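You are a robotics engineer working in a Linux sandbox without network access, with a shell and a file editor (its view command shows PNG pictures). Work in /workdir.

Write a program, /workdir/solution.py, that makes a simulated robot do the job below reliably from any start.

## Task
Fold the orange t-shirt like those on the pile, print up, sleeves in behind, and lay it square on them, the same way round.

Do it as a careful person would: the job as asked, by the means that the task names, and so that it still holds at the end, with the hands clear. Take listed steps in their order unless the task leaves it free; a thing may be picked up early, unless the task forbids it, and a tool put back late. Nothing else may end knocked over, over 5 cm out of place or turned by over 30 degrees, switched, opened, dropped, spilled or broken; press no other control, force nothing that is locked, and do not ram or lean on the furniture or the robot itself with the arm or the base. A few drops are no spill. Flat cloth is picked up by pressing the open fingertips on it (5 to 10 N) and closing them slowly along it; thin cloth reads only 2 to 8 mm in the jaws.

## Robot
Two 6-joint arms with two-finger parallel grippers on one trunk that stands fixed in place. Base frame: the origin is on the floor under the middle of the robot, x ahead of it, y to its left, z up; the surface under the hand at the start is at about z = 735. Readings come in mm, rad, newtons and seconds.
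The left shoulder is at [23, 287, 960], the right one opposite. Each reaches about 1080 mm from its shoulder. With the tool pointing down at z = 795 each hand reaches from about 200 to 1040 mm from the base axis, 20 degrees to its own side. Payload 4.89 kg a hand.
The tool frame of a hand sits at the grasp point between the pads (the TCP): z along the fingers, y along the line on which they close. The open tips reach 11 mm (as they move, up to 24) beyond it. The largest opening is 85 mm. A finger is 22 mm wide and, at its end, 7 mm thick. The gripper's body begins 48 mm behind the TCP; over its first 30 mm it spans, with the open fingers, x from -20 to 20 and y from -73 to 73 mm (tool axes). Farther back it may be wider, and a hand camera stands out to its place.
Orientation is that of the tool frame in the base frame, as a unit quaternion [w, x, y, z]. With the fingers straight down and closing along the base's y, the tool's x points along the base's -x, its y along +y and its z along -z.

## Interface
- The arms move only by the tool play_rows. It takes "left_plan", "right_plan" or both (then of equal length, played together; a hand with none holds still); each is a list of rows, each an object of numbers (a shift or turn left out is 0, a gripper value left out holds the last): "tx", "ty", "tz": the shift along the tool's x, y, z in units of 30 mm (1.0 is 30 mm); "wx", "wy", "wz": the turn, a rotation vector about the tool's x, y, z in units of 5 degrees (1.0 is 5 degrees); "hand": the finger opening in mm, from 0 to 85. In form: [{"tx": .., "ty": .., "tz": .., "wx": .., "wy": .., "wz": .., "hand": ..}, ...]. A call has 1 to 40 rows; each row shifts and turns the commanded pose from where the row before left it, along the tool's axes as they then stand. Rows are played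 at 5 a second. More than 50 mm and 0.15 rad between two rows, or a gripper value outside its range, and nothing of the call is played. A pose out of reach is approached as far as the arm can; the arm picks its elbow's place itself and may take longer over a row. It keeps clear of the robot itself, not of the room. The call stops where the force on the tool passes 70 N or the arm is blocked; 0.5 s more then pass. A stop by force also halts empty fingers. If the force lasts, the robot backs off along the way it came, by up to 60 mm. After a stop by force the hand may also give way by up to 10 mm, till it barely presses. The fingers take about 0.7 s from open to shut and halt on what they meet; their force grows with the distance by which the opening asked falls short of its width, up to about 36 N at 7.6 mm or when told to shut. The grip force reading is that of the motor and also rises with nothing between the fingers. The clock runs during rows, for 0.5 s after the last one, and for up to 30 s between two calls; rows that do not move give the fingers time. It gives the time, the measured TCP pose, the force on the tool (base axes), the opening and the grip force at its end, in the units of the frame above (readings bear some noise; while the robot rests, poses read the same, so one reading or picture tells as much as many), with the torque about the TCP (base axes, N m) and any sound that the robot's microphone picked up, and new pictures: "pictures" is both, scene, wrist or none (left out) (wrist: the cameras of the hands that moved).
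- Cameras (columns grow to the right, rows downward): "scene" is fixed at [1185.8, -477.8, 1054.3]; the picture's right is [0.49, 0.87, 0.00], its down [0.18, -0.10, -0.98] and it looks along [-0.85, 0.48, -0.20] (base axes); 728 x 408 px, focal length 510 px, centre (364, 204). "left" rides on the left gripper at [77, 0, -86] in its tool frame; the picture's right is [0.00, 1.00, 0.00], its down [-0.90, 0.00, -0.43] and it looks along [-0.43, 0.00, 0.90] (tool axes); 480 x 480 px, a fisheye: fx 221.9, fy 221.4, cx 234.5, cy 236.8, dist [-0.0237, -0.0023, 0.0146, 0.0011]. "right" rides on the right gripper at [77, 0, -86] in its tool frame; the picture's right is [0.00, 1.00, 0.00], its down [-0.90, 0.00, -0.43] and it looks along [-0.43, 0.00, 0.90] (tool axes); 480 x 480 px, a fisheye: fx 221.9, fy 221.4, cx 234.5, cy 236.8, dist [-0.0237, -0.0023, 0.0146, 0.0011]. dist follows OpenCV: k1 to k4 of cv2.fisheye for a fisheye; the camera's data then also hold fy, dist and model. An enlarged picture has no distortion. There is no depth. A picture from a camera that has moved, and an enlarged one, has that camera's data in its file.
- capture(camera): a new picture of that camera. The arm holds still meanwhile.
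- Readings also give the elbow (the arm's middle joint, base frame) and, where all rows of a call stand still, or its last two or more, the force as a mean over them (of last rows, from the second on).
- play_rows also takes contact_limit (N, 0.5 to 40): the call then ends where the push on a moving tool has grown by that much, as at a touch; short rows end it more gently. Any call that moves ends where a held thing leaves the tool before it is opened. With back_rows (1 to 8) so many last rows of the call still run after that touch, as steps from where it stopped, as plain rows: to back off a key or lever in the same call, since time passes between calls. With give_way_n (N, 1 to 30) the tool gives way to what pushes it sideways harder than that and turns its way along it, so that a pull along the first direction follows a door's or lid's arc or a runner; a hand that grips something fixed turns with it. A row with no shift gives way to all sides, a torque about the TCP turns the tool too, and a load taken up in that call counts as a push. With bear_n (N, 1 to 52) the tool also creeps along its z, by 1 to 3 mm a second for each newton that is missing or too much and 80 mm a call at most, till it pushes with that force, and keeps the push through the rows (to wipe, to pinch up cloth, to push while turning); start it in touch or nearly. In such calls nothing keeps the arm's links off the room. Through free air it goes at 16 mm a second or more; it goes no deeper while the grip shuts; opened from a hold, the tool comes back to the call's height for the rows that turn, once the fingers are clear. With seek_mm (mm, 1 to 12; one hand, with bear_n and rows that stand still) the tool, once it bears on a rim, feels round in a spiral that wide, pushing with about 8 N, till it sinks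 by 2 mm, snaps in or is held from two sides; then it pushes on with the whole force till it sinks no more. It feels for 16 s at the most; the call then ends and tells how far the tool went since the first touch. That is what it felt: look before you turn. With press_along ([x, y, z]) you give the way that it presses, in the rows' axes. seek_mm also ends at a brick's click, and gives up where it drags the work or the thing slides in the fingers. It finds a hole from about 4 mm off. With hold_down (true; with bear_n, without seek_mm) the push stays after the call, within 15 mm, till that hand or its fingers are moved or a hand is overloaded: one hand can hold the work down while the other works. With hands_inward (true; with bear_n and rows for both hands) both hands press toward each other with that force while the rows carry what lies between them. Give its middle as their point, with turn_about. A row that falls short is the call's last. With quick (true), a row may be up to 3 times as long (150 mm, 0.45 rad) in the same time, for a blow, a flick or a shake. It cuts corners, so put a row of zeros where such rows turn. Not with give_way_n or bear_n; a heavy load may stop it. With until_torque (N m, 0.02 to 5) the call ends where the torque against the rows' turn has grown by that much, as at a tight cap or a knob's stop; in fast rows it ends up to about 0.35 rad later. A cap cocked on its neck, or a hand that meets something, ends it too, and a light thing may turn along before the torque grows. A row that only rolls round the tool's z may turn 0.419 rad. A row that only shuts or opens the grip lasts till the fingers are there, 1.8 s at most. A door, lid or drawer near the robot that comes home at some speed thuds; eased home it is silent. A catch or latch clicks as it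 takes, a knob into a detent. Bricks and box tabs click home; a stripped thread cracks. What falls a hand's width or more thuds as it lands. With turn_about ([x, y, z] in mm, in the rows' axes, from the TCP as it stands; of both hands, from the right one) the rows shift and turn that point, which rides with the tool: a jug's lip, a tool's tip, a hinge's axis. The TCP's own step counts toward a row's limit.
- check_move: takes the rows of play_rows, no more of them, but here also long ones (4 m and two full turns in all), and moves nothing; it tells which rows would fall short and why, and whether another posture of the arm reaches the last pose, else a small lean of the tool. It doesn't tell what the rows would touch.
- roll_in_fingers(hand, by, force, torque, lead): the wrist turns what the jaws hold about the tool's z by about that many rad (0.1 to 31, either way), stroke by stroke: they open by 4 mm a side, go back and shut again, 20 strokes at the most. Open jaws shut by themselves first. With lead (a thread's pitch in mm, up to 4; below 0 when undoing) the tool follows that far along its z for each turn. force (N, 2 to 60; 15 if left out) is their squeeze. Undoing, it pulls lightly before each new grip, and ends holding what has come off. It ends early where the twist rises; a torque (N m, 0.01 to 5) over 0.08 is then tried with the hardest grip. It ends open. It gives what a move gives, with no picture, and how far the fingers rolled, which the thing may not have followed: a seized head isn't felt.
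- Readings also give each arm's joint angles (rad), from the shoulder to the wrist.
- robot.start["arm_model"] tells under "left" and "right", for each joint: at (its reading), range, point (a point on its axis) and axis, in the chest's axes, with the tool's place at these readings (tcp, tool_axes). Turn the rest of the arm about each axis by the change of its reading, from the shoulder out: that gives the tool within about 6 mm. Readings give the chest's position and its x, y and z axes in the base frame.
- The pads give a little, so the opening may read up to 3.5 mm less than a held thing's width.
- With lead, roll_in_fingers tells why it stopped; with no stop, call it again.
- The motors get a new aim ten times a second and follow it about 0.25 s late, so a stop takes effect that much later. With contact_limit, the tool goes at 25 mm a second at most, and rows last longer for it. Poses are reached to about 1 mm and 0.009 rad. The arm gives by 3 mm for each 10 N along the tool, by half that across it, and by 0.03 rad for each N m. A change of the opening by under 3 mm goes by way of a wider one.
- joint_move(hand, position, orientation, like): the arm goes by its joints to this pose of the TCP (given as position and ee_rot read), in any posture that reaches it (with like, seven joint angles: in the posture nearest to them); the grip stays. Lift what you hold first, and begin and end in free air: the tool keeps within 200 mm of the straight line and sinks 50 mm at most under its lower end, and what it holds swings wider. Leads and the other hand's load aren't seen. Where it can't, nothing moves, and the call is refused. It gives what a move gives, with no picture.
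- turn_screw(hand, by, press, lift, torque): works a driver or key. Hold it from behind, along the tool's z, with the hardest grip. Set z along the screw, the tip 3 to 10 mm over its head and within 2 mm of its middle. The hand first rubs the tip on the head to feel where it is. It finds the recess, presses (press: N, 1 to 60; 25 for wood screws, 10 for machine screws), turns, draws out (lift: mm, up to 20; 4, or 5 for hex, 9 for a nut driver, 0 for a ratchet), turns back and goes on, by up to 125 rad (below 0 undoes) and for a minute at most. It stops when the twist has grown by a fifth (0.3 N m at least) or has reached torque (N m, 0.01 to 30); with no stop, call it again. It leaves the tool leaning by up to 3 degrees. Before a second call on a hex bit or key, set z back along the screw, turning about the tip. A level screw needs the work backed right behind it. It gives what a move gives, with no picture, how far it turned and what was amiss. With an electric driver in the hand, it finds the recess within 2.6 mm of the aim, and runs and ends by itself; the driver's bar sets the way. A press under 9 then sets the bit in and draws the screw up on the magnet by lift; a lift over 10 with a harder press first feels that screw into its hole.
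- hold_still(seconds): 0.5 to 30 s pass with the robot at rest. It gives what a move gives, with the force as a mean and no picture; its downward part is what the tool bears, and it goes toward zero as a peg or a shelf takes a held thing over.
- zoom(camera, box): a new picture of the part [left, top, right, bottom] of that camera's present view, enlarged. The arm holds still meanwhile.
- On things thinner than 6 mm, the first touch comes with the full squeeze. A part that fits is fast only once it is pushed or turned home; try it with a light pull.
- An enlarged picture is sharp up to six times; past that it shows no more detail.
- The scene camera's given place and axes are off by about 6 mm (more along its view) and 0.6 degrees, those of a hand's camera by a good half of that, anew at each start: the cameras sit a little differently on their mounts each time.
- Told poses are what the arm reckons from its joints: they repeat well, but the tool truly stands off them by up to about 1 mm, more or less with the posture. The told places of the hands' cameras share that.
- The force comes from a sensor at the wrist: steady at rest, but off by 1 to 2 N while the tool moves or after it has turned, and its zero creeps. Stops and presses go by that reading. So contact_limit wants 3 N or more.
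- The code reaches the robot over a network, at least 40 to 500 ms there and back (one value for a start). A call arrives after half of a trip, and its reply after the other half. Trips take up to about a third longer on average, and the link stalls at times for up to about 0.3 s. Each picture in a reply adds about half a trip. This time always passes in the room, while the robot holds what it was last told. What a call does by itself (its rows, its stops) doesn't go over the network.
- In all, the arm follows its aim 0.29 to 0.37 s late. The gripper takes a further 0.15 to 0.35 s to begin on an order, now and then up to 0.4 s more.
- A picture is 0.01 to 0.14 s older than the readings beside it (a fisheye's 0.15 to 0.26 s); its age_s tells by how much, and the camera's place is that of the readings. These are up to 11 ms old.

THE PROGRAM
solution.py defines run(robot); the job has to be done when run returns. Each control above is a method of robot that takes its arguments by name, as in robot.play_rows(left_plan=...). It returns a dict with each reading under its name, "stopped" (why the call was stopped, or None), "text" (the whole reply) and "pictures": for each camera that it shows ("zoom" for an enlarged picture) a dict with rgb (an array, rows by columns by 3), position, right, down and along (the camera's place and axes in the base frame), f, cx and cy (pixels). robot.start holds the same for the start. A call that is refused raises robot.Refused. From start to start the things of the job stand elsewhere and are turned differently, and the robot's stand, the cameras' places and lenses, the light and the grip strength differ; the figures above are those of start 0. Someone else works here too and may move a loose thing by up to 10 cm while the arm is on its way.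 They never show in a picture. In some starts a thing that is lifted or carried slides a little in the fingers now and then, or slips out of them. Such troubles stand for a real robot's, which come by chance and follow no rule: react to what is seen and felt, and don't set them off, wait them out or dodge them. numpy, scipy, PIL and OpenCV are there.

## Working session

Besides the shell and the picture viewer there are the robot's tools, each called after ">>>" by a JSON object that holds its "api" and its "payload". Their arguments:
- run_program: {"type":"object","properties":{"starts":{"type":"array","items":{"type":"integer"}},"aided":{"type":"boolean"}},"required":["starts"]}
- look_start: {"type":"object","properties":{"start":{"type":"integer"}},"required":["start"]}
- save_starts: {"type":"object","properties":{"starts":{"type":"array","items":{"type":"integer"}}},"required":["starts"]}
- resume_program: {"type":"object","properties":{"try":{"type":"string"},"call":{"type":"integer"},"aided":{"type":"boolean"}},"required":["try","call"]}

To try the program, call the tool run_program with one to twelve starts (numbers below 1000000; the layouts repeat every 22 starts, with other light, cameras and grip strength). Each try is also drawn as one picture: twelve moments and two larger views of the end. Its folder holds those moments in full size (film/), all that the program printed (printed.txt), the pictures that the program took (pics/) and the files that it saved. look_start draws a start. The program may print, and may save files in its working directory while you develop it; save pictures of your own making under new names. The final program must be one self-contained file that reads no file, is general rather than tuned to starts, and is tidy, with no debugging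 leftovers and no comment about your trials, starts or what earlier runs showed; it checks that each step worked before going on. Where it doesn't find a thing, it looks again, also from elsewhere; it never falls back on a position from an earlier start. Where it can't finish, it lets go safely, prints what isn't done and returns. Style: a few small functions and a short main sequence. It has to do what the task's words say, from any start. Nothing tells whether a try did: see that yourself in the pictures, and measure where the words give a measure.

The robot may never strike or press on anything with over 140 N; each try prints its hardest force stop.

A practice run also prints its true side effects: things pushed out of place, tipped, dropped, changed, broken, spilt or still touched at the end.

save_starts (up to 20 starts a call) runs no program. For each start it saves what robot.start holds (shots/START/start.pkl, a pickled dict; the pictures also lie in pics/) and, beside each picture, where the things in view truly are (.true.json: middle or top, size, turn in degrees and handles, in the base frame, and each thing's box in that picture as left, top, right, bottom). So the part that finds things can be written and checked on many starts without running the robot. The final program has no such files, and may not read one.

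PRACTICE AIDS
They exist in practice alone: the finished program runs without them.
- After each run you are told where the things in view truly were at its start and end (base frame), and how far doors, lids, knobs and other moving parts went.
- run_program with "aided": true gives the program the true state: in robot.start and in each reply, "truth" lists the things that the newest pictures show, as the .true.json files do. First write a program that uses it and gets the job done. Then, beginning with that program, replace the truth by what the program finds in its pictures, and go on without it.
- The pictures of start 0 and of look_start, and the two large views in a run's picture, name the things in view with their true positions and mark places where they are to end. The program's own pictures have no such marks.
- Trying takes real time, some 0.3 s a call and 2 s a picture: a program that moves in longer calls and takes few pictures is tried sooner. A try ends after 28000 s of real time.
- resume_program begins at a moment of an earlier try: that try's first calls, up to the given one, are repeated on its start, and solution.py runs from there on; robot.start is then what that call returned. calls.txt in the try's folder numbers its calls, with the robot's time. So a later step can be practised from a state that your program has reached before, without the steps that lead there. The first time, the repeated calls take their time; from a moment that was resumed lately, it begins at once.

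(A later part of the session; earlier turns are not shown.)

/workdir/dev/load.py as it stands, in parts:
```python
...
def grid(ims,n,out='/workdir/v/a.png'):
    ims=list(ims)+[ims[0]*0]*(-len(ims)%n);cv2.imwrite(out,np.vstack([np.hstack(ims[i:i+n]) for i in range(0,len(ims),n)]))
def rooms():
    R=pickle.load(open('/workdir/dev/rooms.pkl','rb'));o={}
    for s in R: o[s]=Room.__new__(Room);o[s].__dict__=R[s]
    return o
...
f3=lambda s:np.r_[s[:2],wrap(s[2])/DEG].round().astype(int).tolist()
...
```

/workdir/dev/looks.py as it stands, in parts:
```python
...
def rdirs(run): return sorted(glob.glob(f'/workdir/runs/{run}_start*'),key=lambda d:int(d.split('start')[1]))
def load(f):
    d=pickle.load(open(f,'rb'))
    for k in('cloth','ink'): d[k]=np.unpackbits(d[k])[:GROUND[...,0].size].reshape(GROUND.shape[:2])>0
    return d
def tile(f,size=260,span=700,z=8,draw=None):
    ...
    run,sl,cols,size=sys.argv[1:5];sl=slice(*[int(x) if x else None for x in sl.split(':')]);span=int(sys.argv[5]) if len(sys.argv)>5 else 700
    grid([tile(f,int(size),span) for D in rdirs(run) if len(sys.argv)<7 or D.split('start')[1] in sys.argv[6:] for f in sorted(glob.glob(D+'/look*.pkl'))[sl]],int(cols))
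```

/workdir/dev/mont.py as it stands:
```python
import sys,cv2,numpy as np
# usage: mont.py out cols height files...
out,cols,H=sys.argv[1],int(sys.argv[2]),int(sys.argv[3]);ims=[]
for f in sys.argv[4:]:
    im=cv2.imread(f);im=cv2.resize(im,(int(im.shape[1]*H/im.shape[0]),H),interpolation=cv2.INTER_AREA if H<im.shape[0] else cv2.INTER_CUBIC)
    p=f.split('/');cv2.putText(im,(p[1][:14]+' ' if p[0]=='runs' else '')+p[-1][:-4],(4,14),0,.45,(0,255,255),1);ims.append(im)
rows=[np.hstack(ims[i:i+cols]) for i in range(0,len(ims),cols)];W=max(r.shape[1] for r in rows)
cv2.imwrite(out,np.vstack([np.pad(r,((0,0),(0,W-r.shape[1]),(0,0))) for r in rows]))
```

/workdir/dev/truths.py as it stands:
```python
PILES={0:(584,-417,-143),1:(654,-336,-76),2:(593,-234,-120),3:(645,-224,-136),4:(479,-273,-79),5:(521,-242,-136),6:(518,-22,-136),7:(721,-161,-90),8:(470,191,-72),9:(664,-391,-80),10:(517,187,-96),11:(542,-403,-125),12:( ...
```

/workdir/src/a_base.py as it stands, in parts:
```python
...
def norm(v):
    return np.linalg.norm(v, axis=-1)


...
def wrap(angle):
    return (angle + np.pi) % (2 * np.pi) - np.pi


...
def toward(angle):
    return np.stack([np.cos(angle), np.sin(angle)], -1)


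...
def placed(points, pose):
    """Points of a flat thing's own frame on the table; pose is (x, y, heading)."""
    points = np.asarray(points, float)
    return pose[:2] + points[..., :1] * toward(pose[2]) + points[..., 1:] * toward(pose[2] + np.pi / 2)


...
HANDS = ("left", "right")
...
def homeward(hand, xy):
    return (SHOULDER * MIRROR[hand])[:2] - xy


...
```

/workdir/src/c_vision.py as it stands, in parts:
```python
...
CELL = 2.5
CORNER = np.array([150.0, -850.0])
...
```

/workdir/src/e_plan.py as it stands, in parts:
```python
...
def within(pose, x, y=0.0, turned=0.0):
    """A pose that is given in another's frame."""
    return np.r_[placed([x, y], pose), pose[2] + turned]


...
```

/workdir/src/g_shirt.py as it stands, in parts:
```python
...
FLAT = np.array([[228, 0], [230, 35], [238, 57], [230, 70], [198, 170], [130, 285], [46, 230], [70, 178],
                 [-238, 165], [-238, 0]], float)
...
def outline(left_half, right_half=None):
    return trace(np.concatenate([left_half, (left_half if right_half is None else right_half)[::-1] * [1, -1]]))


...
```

View /workdir/v/a.png

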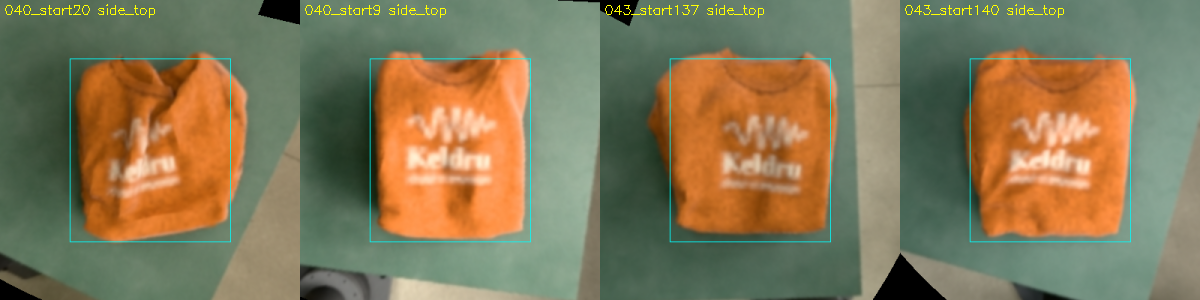

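View /workdir/start0/pics/000_scene.png

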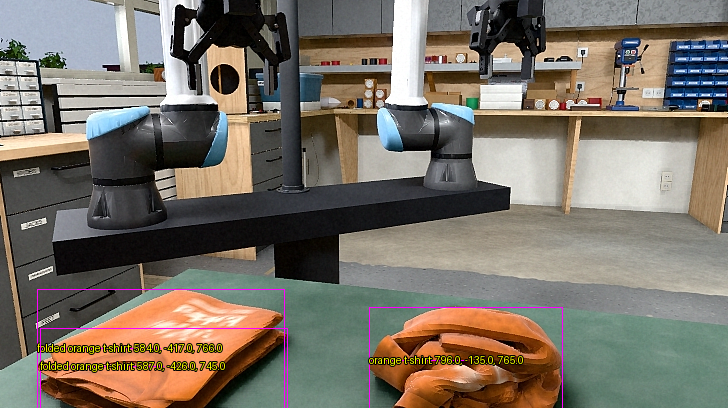

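```bash
cd /workdir && sed -n 150,200p runs/043_start140/calls.txt | cut -c1-110; tail -32 runs/043_start140/log.txt | cut -c1-200
```

```text
150 396.9 s play_rows
151 398.6 s play_rows
152 399.6 s play_rows
153 400.7 s play_rows
154 404.0 s play_rows
155 407.4 s play_rows
156 409.1 s play_rows
157 410.5 s play_rows
158 416.8 s play_rows
159 418.9 s play_rows
160 419.1 s capture
161 428.3 s play_rows
162 429.3 s play_rows
163 429.6 s capture
164 430.0 s capture
165 432.3 s play_rows
166 434.0 s play_rows
167 435.1 s play_rows
168 437.7 s play_rows
169 441.6 s play_rows
170 443.3 s play_rows
171 444.5 s play_rows
172 450.6 s play_rows
173 452.5 s play_rows
174 452.7 s capture
175 462.0 s play_rows
176 463.1 s play_rows
177 463.4 s capture
178 463.9 s capture
179 466.4 s play_rows
180 467.9 s play_rows
181 468.9 s play_rows
182 470.0 s play_rows
183 471.1 s play_rows
184 472.1 s play_rows
185 474.8 s play_rows
186 480.3 s play_rows
187 482.3 s play_rows
188 483.8 s play_rows
189 492.5 s play_rows
190 494.3 s play_rows
191 494.6 s capture
192 498.2 s play_rows
193 499.2 s play_rows
194 499.4 s capture
195 510.4 s play_rows
196 511.4 s play_rows
197 511.6 s capture
198 512.0 s capture
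199 513.9 s play_rows
200 515.4 s play_rows
  edges [25] [978, 294, 146] 232
  unfold t=335 cpu=49 cost=11.7 to [750, 310, 96] l[923, 498] tilt [0, 36] r[751, 270] tilt [28, 41]
   pinched [3.2, 2.4]
  = spread
look0380 real=2080 area=169 ink=25 (0.92, 768.0)
   fit [759, 302, 97] mean/90/95/max [2, 4, 6, 10] 
   fit [758, 302, 97] mean/90/95/max [4, 9, 12, 21] 60
  edges [180, 25] [758, 302, 97] 12
  = None
look0384 real=2084 area=169 ink=4 (0.92, 768.0)
   fit [759, 302, 97] mean/90/95/max [8, 24, 35, 61] 
  fold_side t=385 cpu=52 cost=0.6 to [759, 302, 97] l[514, 389] tilt [0, 34] r[638, 69] tilt [15, 45]
   drift [-2  8]
   pinched [2.7, 3.2]
look0418 real=2189 area=125 ink=0 (0.68, 768.0)
   fit [757, 299, 98] mean/90/95/max [6, 22, 35, 59] 
  fold_side t=419 cpu=55 cost=1.7 to [757, 299, 98] l[936, 450] tilt [0, 34] r[929, 104] tilt [40, 45]
   pinched [2.4, 1.9]
look0452 real=2285 area=85 ink=0 (0.47, 779.0)
   fit [764, 298, 97] mean/90/95/max [5, 7, 10, 20] 
  fold_in_half t=452 cpu=58 cost=2.9 to [759, 339, 97] l[855, 96] tilt [0, 34] r[724, 81] tilt [28, 42]
   drift [-10  -4]
   pinched [4.1, 1.9]
pile [469, 185, 15]
look0499 real=2397 area=46 ink=0 (0.26, 791.0)
   fit [757, 347, 95] mean/90/95/max [3, 7, 9, 11] 
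  deliver t=499 cpu=61 cost=4.8 to [469, 185, 15] r[697, 249] tilt [15, 42] l[833, 259] tilt [15, 10]
   off right 510.4 [-4, 4, 5]
   drift [-10   2]
   pinched [5.7, 6.8]
{'name': 'orange t-shirt', 'centre': [473.0, 193.0, 792.0], 'corners': [[347.0, 248.0, 798.0], [390.0, 77.0, 799.0], [618.0, 119.0, 769.0], [558.0, 309.0, 785.0]], 'top_z': 817.0, 'own_corners': [[526
end real=2596
```

```bash
cd /workdir && cat dev/maps.py; cat /tmp/f5.py; python3 dev/mont.py v/a.png 4 230 runs/043_start140/carry*.png runs/043_start137/carry*.png runs/043_start140/side_z.png runs/043_start137/side_z.png runs/040_start9/side_z.png
```

```text
exec(open('/workdir/dev/load.py').read());R=rooms();ims=[]
for s in map(int,sys.argv[1:]):
    r=R[s];im=np.zeros(r.open.shape+(3,),np.uint8);im[r.table>0]=(60,60,120);im[r.free>0]=(0,120,255);im[r.open>0]=(90,130,90)
    px=lambda p:np.int32((np.asarray(p)-CORNER)/CELL)[...,::-1]
    P=pickle.load(open(f'/tmp/P{s}.pkl','rb'));seen=[]
    for c,p in P:
        if all(abs(wrap(p[2]-a))>1 for a in seen) and len(seen)<2:
            cv2.polylines(im,[px(placed(outline(FLAT),p)).copy()],True,[(255,255,255),(0,255,255)][len(seen)],2);seen.append(p[2])
    for h in HANDS: cv2.circle(im,tuple(px(homeward(h,np.zeros(2))).tolist()),int(950/CELL),(255,128,0),1)
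    im=im[::-1,::-1][20:460,200:800].copy();cv2.putText(im,str(s),(5,30),0,1,(255,255,255),2);ims.append(cv2.resize(im,None,fx=.62,fy=.62,interpolation=cv2.INTER_AREA))
grid(ims,5)
exec(open('/workdir/dev/load.py').read());R=rooms()
for s in map(int,sys.argv[1:]):
    r=R[s];t=time.time();P=r.places=folding_places(r);pickle.dump(P,open(f'/tmp/P{s}.pkl','wb'))
    best={}
    for c,p in P: best.setdefault(int(round(wrap(p[2])/DEG/45))*45,[]).append(c)
    sh=Shirt(P[0][1]);o=[]
    for e in (SHOULDERS,HEM):
        for flip in (False,True):
            c=plans(r,spreads(sh,[e],P,flip),4);o.append(f'{c[0][0]:.0f}' if c else '-')
    c=None
    print(s,len(P),round(P[0][0]),f3(P[0][1]),{k:(round(v[0]),len(v)) for k,v in sorted(best.items())},o,'side',c and (round(c[0][0]),f3(c[0][2])),f'{time.time()-t:.0f}s',flush=True)
```

View /workdir/v/a.png

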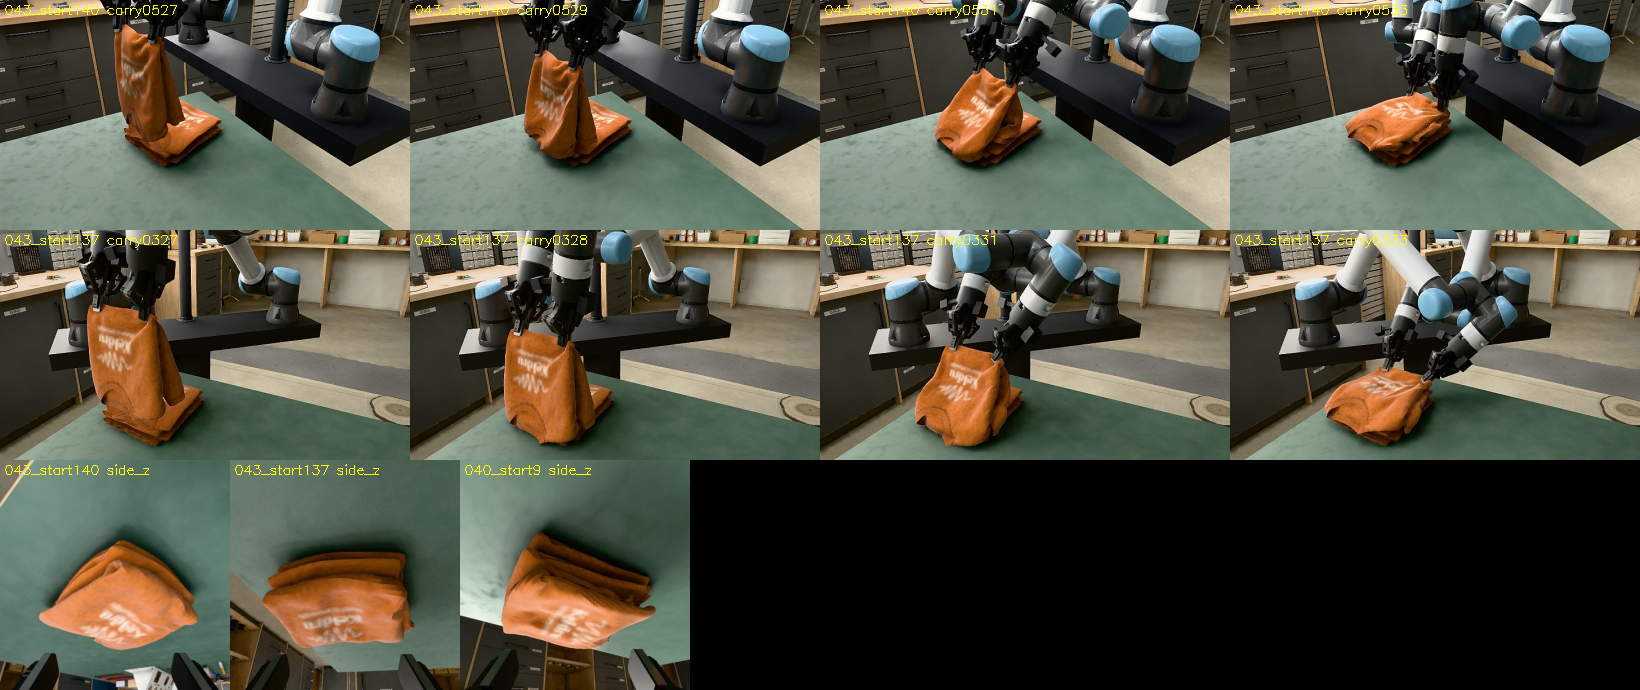

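```bash
cd /workdir && cat > dev/maps.py <<'E'
exec(open('/workdir/dev/load.py').read());R=rooms();ims=[]
import os
for s in map(int,sys.argv[1:]):
    r=R[s];im=np.zeros(r.open.shape+(3,),np.uint8);im[r.table>0]=(60,60,120);im[r.free>0]=(0,120,255);im[r.open>0]=(90,130,90)
    px=lambda p:np.int32((np.asarray(p)-CORNER)/CELL)[...,::-1]
    P=pickle.load(open(f'/tmp/P{s}.pkl','rb')) if os.path.exists(f'/tmp/P{s}.pkl') else [];seen=[]
    for c,p in P:
        if all(abs(wrap(p[2]-a))>1 for a in seen) and len(seen)<2:
            cv2.polylines(im,[px(placed(outline(FLAT),p)).copy()],True,[(255,255,255),(0,255,255)][len(seen)],2);seen.append(p[2])
    for h in HANDS: cv2.circle(im,tuple(px(homeward(h,np.zeros(2))).tolist()),int(950/CELL),(255,128,0),1)
    cv2.arrowedLine(im,tuple(px(r.pile[:2]).tolist()),tuple(px(within(r.pile,110)[:2]).tolist()),(0,0,0),3,tipLength=.4)
    im=im[::-1,::-1][20:460,200:800].copy();cv2.putText(im,str(s),(5,30),0,1,(255,255,255),2);ims.append(cv2.resize(im,None,fx=.5,fy=.5,interpolation=cv2.INTER_AREA))
grid(ims,6)
E
python3 - <<'E'
exec(open('/workdir/dev/load.py').read());R=rooms();print({s:f3(R[s].pile) for s in sorted(R)})
E
python3 dev/maps.py $(seq 0 21)
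```

```text
{0: [585, -420, -54], 1: [652, -342, 12], 2: [587, -235, -32], 3: [641, -225, -48], 4: [480, -273, 11], 5: [523, -248, -47], 6: [514, -26, -48], 7: [721, -158, 0], 8: [473, 188, 16], 9: [665, -392, 8], 10: [520, 185, -7], 11: [537, -399, -36], 12: [830, -373, 5], 13: [465, -144, -58], 14: [573, -185, -73], 15: [792, -211, -16], 16: [594, -195, -36], 17: [524, -248, -49], 18: [555, -106, -53], 19: [613, -379, -57], 20: [505, -333, 25], 21: [841, -324, 23]}
```

View /workdir/v/a.png

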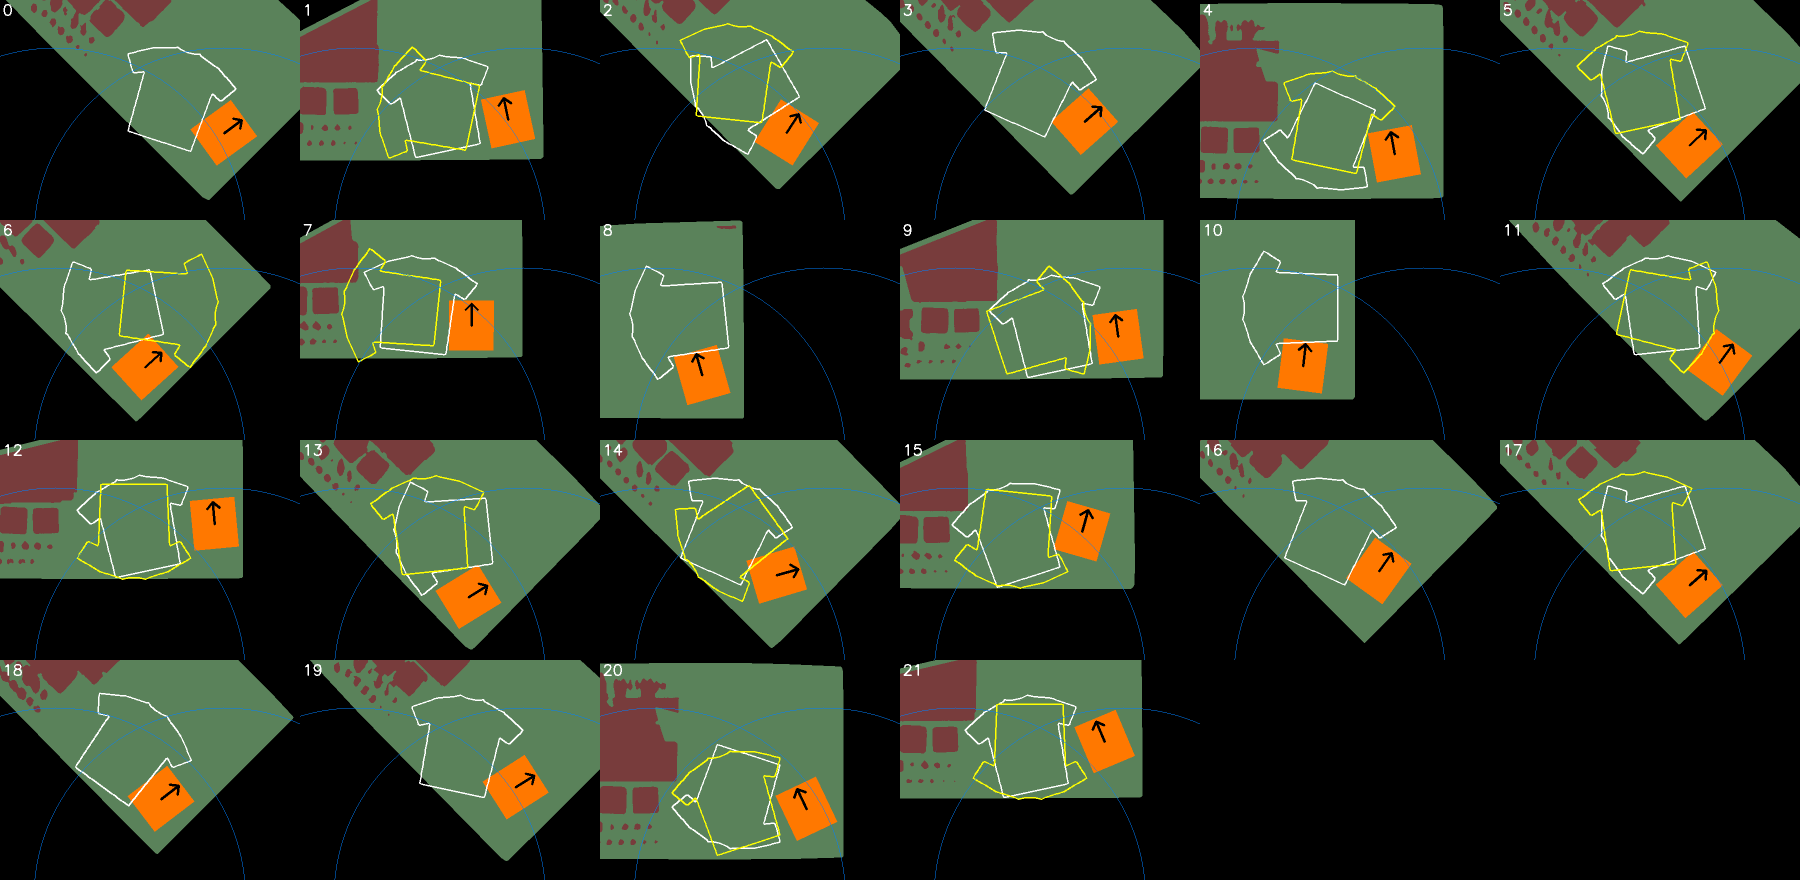

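```bash
cd /workdir && python3 - <<'E'
__name__='x';exec(open('/workdir/dev/looks.py').read())
fs=['133/look0245','136/look0313','137/look0188','138/look0409','140/look0380','143/look0337','144/look0260','152/look0181','153/look0175']
ims=[tile(f'/workdir/runs/043_start{f}.pkl',300,680) for f in fs]
fs=['134/look0127','146/look0135','148/look0131','134/look0195','134/look0339','146/look0213','146/look0276','148/look0167','148/look0231']
ims+=[tile(f'/workdir/runs/043_start{f}.pkl',300,680) for f in fs]
grid(ims,6)
E
```

```text
(no output)
```

View /workdir/v/a.png

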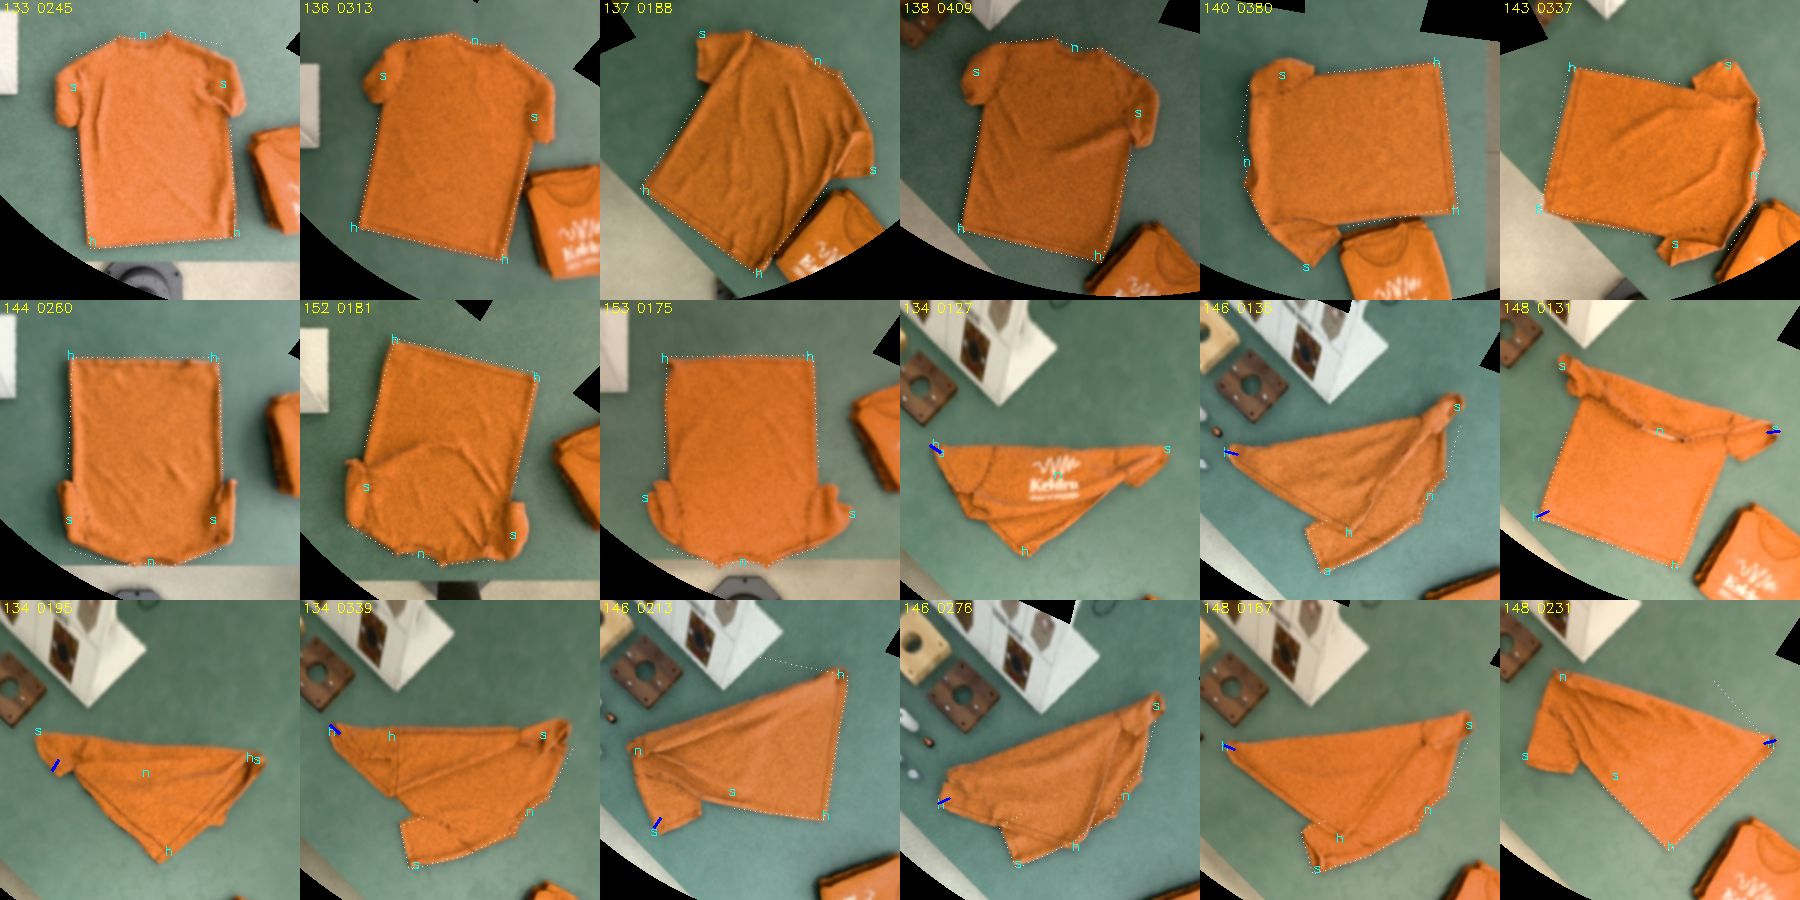

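```bash
cd /workdir && python3 - <<'E'
__name__='x';exec(open('/workdir/dev/looks.py').read())
import re
ims=[]
for run in ('039','040','043'):
  for D in rdirs(run):
    fs=sorted(glob.glob(D+'/look*.pkl'));ds=[load(f) for f in fs]
    for i,(f,d) in enumerate(zip(fs[:-1],ds)):
        a=d['cloth'].sum()*CELL**2/1e3;b=ds[i+1]['cloth'].sum()*CELL**2/1e3
        if 80<a<125 and b>140:
            up=ds[i+1]['ink'].sum()>200
            im=tile(f,225,620);cv2.putText(im,f"{d['ink'].sum()} {'UP' if up else 'dn'}",(2,215),0,.5,(255,255,255));ims.append(im)
grid(ims,8);print(len(ims))
E
```

```text
39
```

View /workdir/v/a.png

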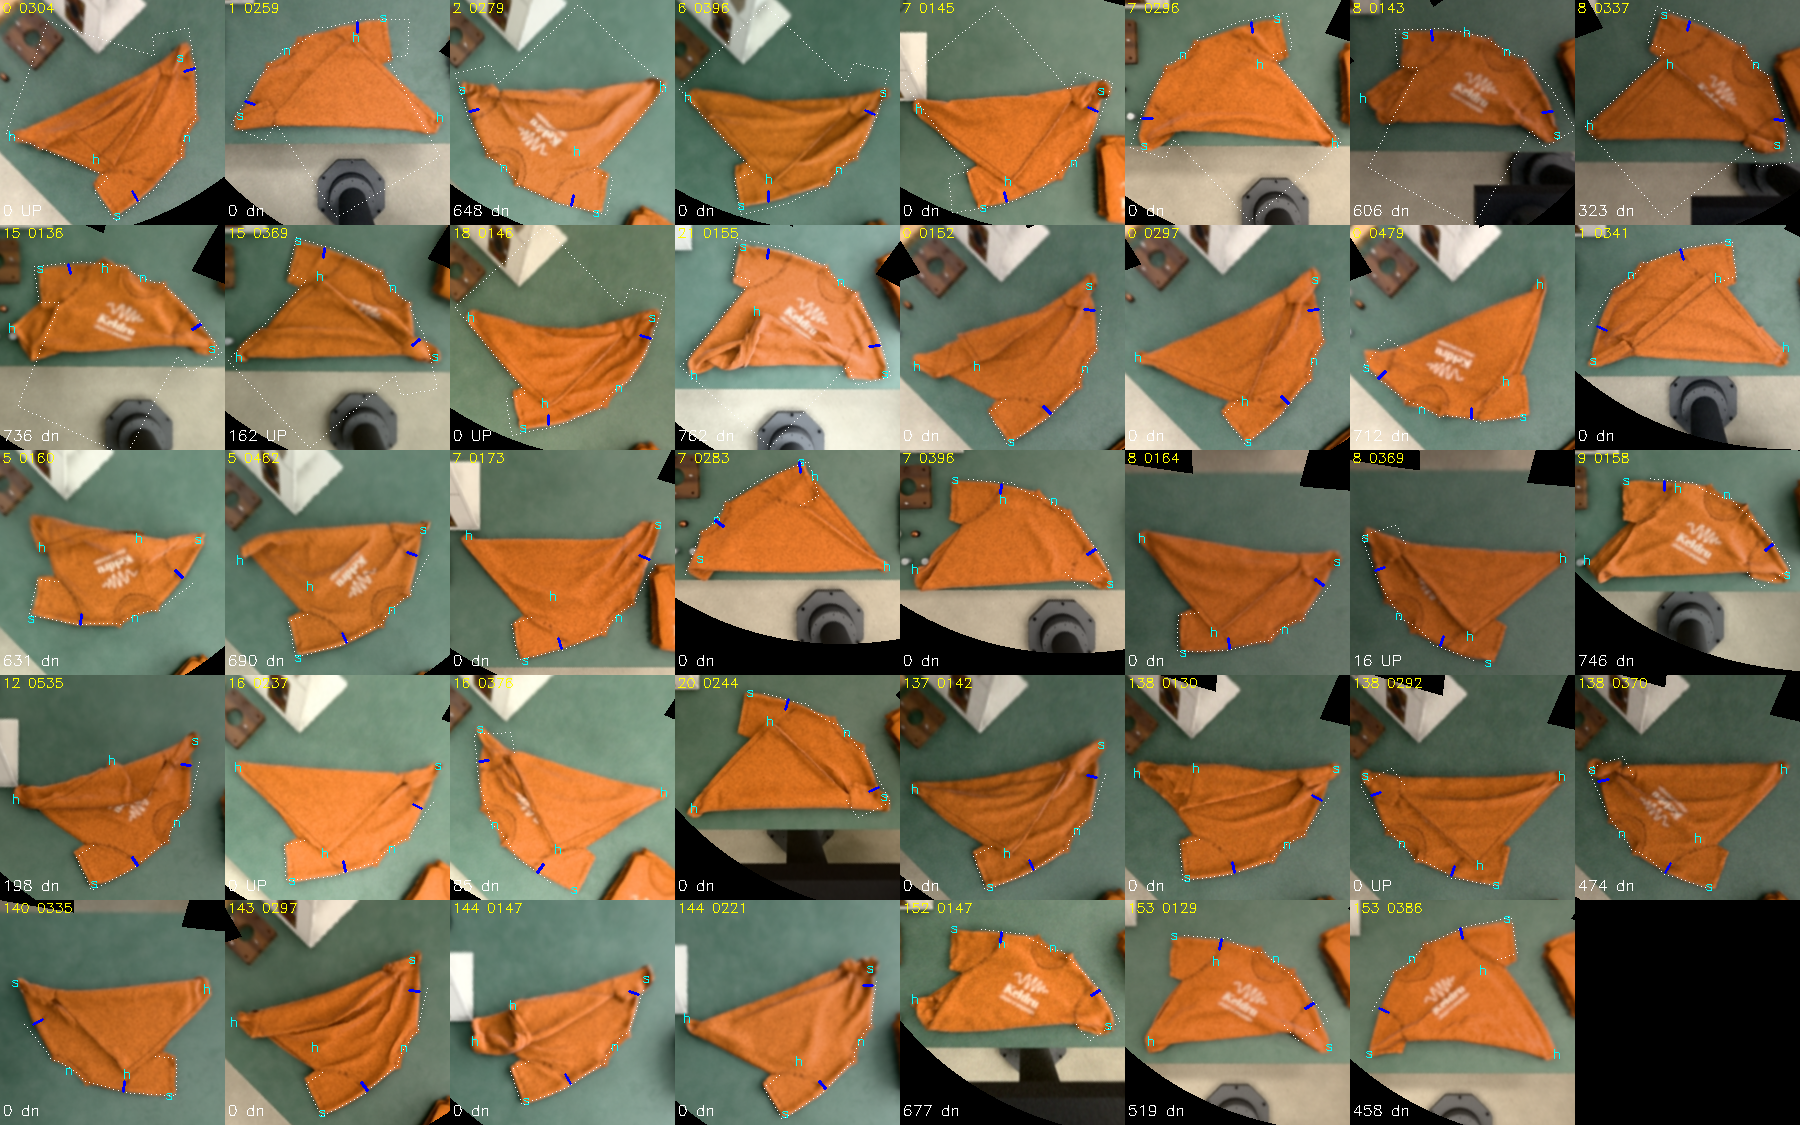

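```bash
cd /workdir && cat > dev/held.py <<'E'
__name__='x';exec(open('/workdir/dev/looks.py').read())
for run in sys.argv[1:]:
  for D in rdirs(run):
    o=[]
    for f in sorted(glob.glob(D+'/look*.pkl')):
        d=load(f)
        if not d['truth'] or 'ways' not in d: continue
        P=np.array(d['truth']['own_corners']+[d['truth']['neck']])[:,:2];s=''
        for h,w in sorted(d['ways'].items()):
            k=norm(P-w[0,:2]-20*toward(w[0,3]));s+='+'.join(n for n,x in zip(['h0','h1','S2','S3','n'],k) if x<60) or '?'
            s+=('<' if w[-1,1]>w[-4,1] else '>') if len(d['ways'])==1 else '|'
        o.append(s.rstrip('|'))
    print(D[14:],*o)
E
python3 dev/held.py 039 040 043
```

```text
039_start0 S3> h1+S2> h0+S3|S2 ?|S2 S2> h0|S2 ?|S2 ?|?
039_start1 S3> S2> h0|S2 ?|? h0> S2|h0 S2|h1 ?|? ?|? ?|? ?|S3
039_start2 S3> h1+S2> S3|S2 ?|? h0> S2|h0 ?|? ?|S3
039_start4 S3< h1< h1|? ?|? ?|S3 ?|? ?|? ?|? h1< h1|S3
039_start6 S3> S2> S3|S2 ?|? ?|? ?|? ?|? ?|? S2> h0|S2 h1|? ?|S2 ?|? S3|? ?|?
039_start7 S3> h1+S2> h0|S2 h1|S2 h0> S2|h0 ?|? ?|? ?|? ?|? ?|?
039_start8 S3> S2> h0+S3|S2 ?|? ?|? ?|? S2> h0|S2 ?|? ?|? S3|? ?|? ?|?
039_start10 S3> h1+S2> h0|S2 ?|? ?|? ?|? ?|? ?|? h0> S2|h0
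039_start12 S3< h1+S2< S2|h0+S3 S2|? ?|? S2> h0+S3|S2 ?|S2 ?|? S3|?
039_start15 S3> h1+S2> ?|S2 ?|? ?|? ?|? ?|? ?|? S2> h0|S2 ?|?
039_start18 S3> h1+S2> h0|S2 h1|S2 S3< S3|h1 ?|? ?|?
039_start21 S3> h1+S2> h0|S2 ?|? ?|? S3< S3|S2 ?|? ?|? ?|? ?|? ?|?
040_start0 S3> h1+S2> h0|S2 ?|? ?|? h0|S2 ?|? ?|? S3|? ?|h0 S2|? S2|h0
040_start1 S3> h1+S2> h0|S2 h1|? h0> ?|h0 h0> S2|h0 ?|? ?|S3 ?|? ?|h0
040_start3 S3> h1+S2> S3|S2 h1> S3|h1 S3|? h0|? ?|S2 ?> h0|? ?|? ?> n|h0
040_start4 S3< h1+S2< h1|S3+n h1< h1|S3 S3< S3|h1+S2 S3< S3|h1+S2 S3< S3|h1+S2 S3<
040_start5 S3< h1< h1|S3 ?|? S2|S3 h1|? h0+S2|n S3> h1|S3 ?|? S2|h0 h0<
040_start7 S3> h1+S2> S3|S2 h0|S2 ?|? ?|h0 n|h1+S3 S3> h1|S3 h0|? ?|? S2|h1 h0|S3 h1|?
040_start8 S3> S2> S3|S2 h0|S2 h1|? ?|? ?|h0 h0> S2|h0 ?|? ?|? h1|S3 S3> h1|S3
040_start9 S3> h1+S2> ?|S2 h1|? S2|h1 S3|h0 h0|h1 ?|?
040_start12 S3< h1+S2< h0< h0|n h1|S2+n ?< ?|h0 n|h1+S3 n< n|h1 h1< h1|S3 ?|?
040_start13 S3> S2> h0|S2 h1|?
040_start16 S3> S2> h0+S3|S2 S2> h0+S3|S2 h0|S2 ?|? S2|? S2|h0 ?|? S2|h0 S2|? S2|h0
040_start20 S3< h1+S2< h1|S3+n h1< h1|S3 S3|? ?|? S2|h1 S3|h0 ?|h0 ?|?
043_start133 S3> h1+S2> h0|S2 ?|? h1|h0
043_start134 S3> S2> h0+S3|S2 h0+S3> S2|h0+S3 ?> S3> S2> h0|S2 h0> ?|h0 ?>
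043_start136 S3> S2> S3|S2 h1|h0 ?|? h1|h0
043_start137 S3> h1+S2> h0|S2 ?|? S2|h1 h0|S3 h1|h0 ?|?
043_start138 S3> S2> h0|S2 ?|? ?|? ?|? S2|h0 S2|? S2|h0 S2|? S2|h1 h0|S3
043_start140 S3> S2> h0|S2 S2< S2|h0+S3 S3< S3|S2 S3|h1 ?|h0 S2|h1 S3|h0 h0|h1 ?|?
043_start143 S3> h1+S2> h0|S2 h1|? h0> n|h0 S2> h0|S2 ?|? h1|S2 ?|S3 h0|h1
043_start144 S3> h1+S2> h0+S3|S2 ?|S2 h0|S2 ?|S2
043_start146 S3> h1+S2> h0|S2 h0> n|h0 S2> S3|S2 h0> ?|h0 h0< h0|S2 h0>
043_start148 S3> h1+S2> S3|S2 h0|S2 h0> n|h0 h0< h0|? h0> S2+n|h0 n> h1|n n<
043_start152 S3> h1+S2> h0|S2 h1|?
043_start153 S3> h1+S2> S3|S2 h1|? S2|h1 h0|S3 h0|? ?< S3< S3|h1 ?|? S2|h0
```

```bash
cd /workdir && python3 - <<'E'
__name__='x';exec(open('/workdir/dev/looks.py').read())
ims=[]
for D,sl in (('043_start137',slice(-4,None)),('043_start140',slice(-4,None)),('040_start9',slice(-4,None)),('043_start143',slice(-4,None)),('043_start153',slice(5,9)),('043_start138',slice(-4,None))):
    ims+=[tile(f,225,600) for f in sorted(glob.glob(f'/workdir/runs/{D}/look*.pkl'))[sl]]
grid(ims,8)
E
tail -22 runs/043_start137/log.txt | cut -c1-420
```

```text
  edges [180, 25] [761, -69, -36] 12
  = None
look0192 real=1292 area=169 ink=0 (0.93, 762.0)
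   fit [761, -69, -36] mean/90/95/max [8, 21, 29, 51] 
  fold_side t=193 cpu=43 cost=3.4 to [761, -69, -36] r[667, 170] tilt [0, 37] l[992, 51] tilt [28, 28]
   pinched [3.4, 3.4]
look0226 real=1492 area=128 ink=0 (0.71, 763.0)
   fit [764, -63, -36] mean/90/95/max [6, 19, 25, 44] 
  fold_side t=227 cpu=45 cost=1.0 to [764, -63, -36] r[734, -309] tilt [0, 43] l[501, -57] tilt [15, 27]
   drift [-10 -10]
   pinched [3.4, 2.3]
look0255 real=1669 area=92 ink=0 (0.52, 766.0)
   fit [762, -68, -36] mean/90/95/max [5, 11, 11, 12] 
  fold_in_half t=256 cpu=50 cost=2.4 to [796, -93, -36] r[549, 5] tilt [0, 37] l[626, 112] tilt [15, 32]
   pinched [2.7, 3.0]
pile [519, -242, -47]
look0297 real=1907 area=46 ink=0 (0.27, 781.0)
   fit [798, -102, -36] mean/90/95/max [3, 5, 6, 8] 
  deliver t=297 cpu=57 cost=8.2 to [519, -242, -47] l[765, 6] tilt [0, 40] r[686, -105] tilt [28, 48]
   pinched [6.8, 6.5]
{'name': 'orange t-shirt', 'centre': [529.0, -242.0, 791.0], 'corners': [[382.0, -234.0, 798.0], [524.0, -402.0, 773.0], [676.0, -252.0, 775.0], [527.0, -112.0, 799.0]], 'top_z': 819.0, 'own_corners': [[659.0, -220.0, 756.0], [535.0, -341.0, 781.0], [589.0, -258.0, 799.0], [581.0, -282.0, 781.0]], 'lies_open': 0.3, 'neck': [592.0, -353.0, 762.0]}
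end real=2163
```

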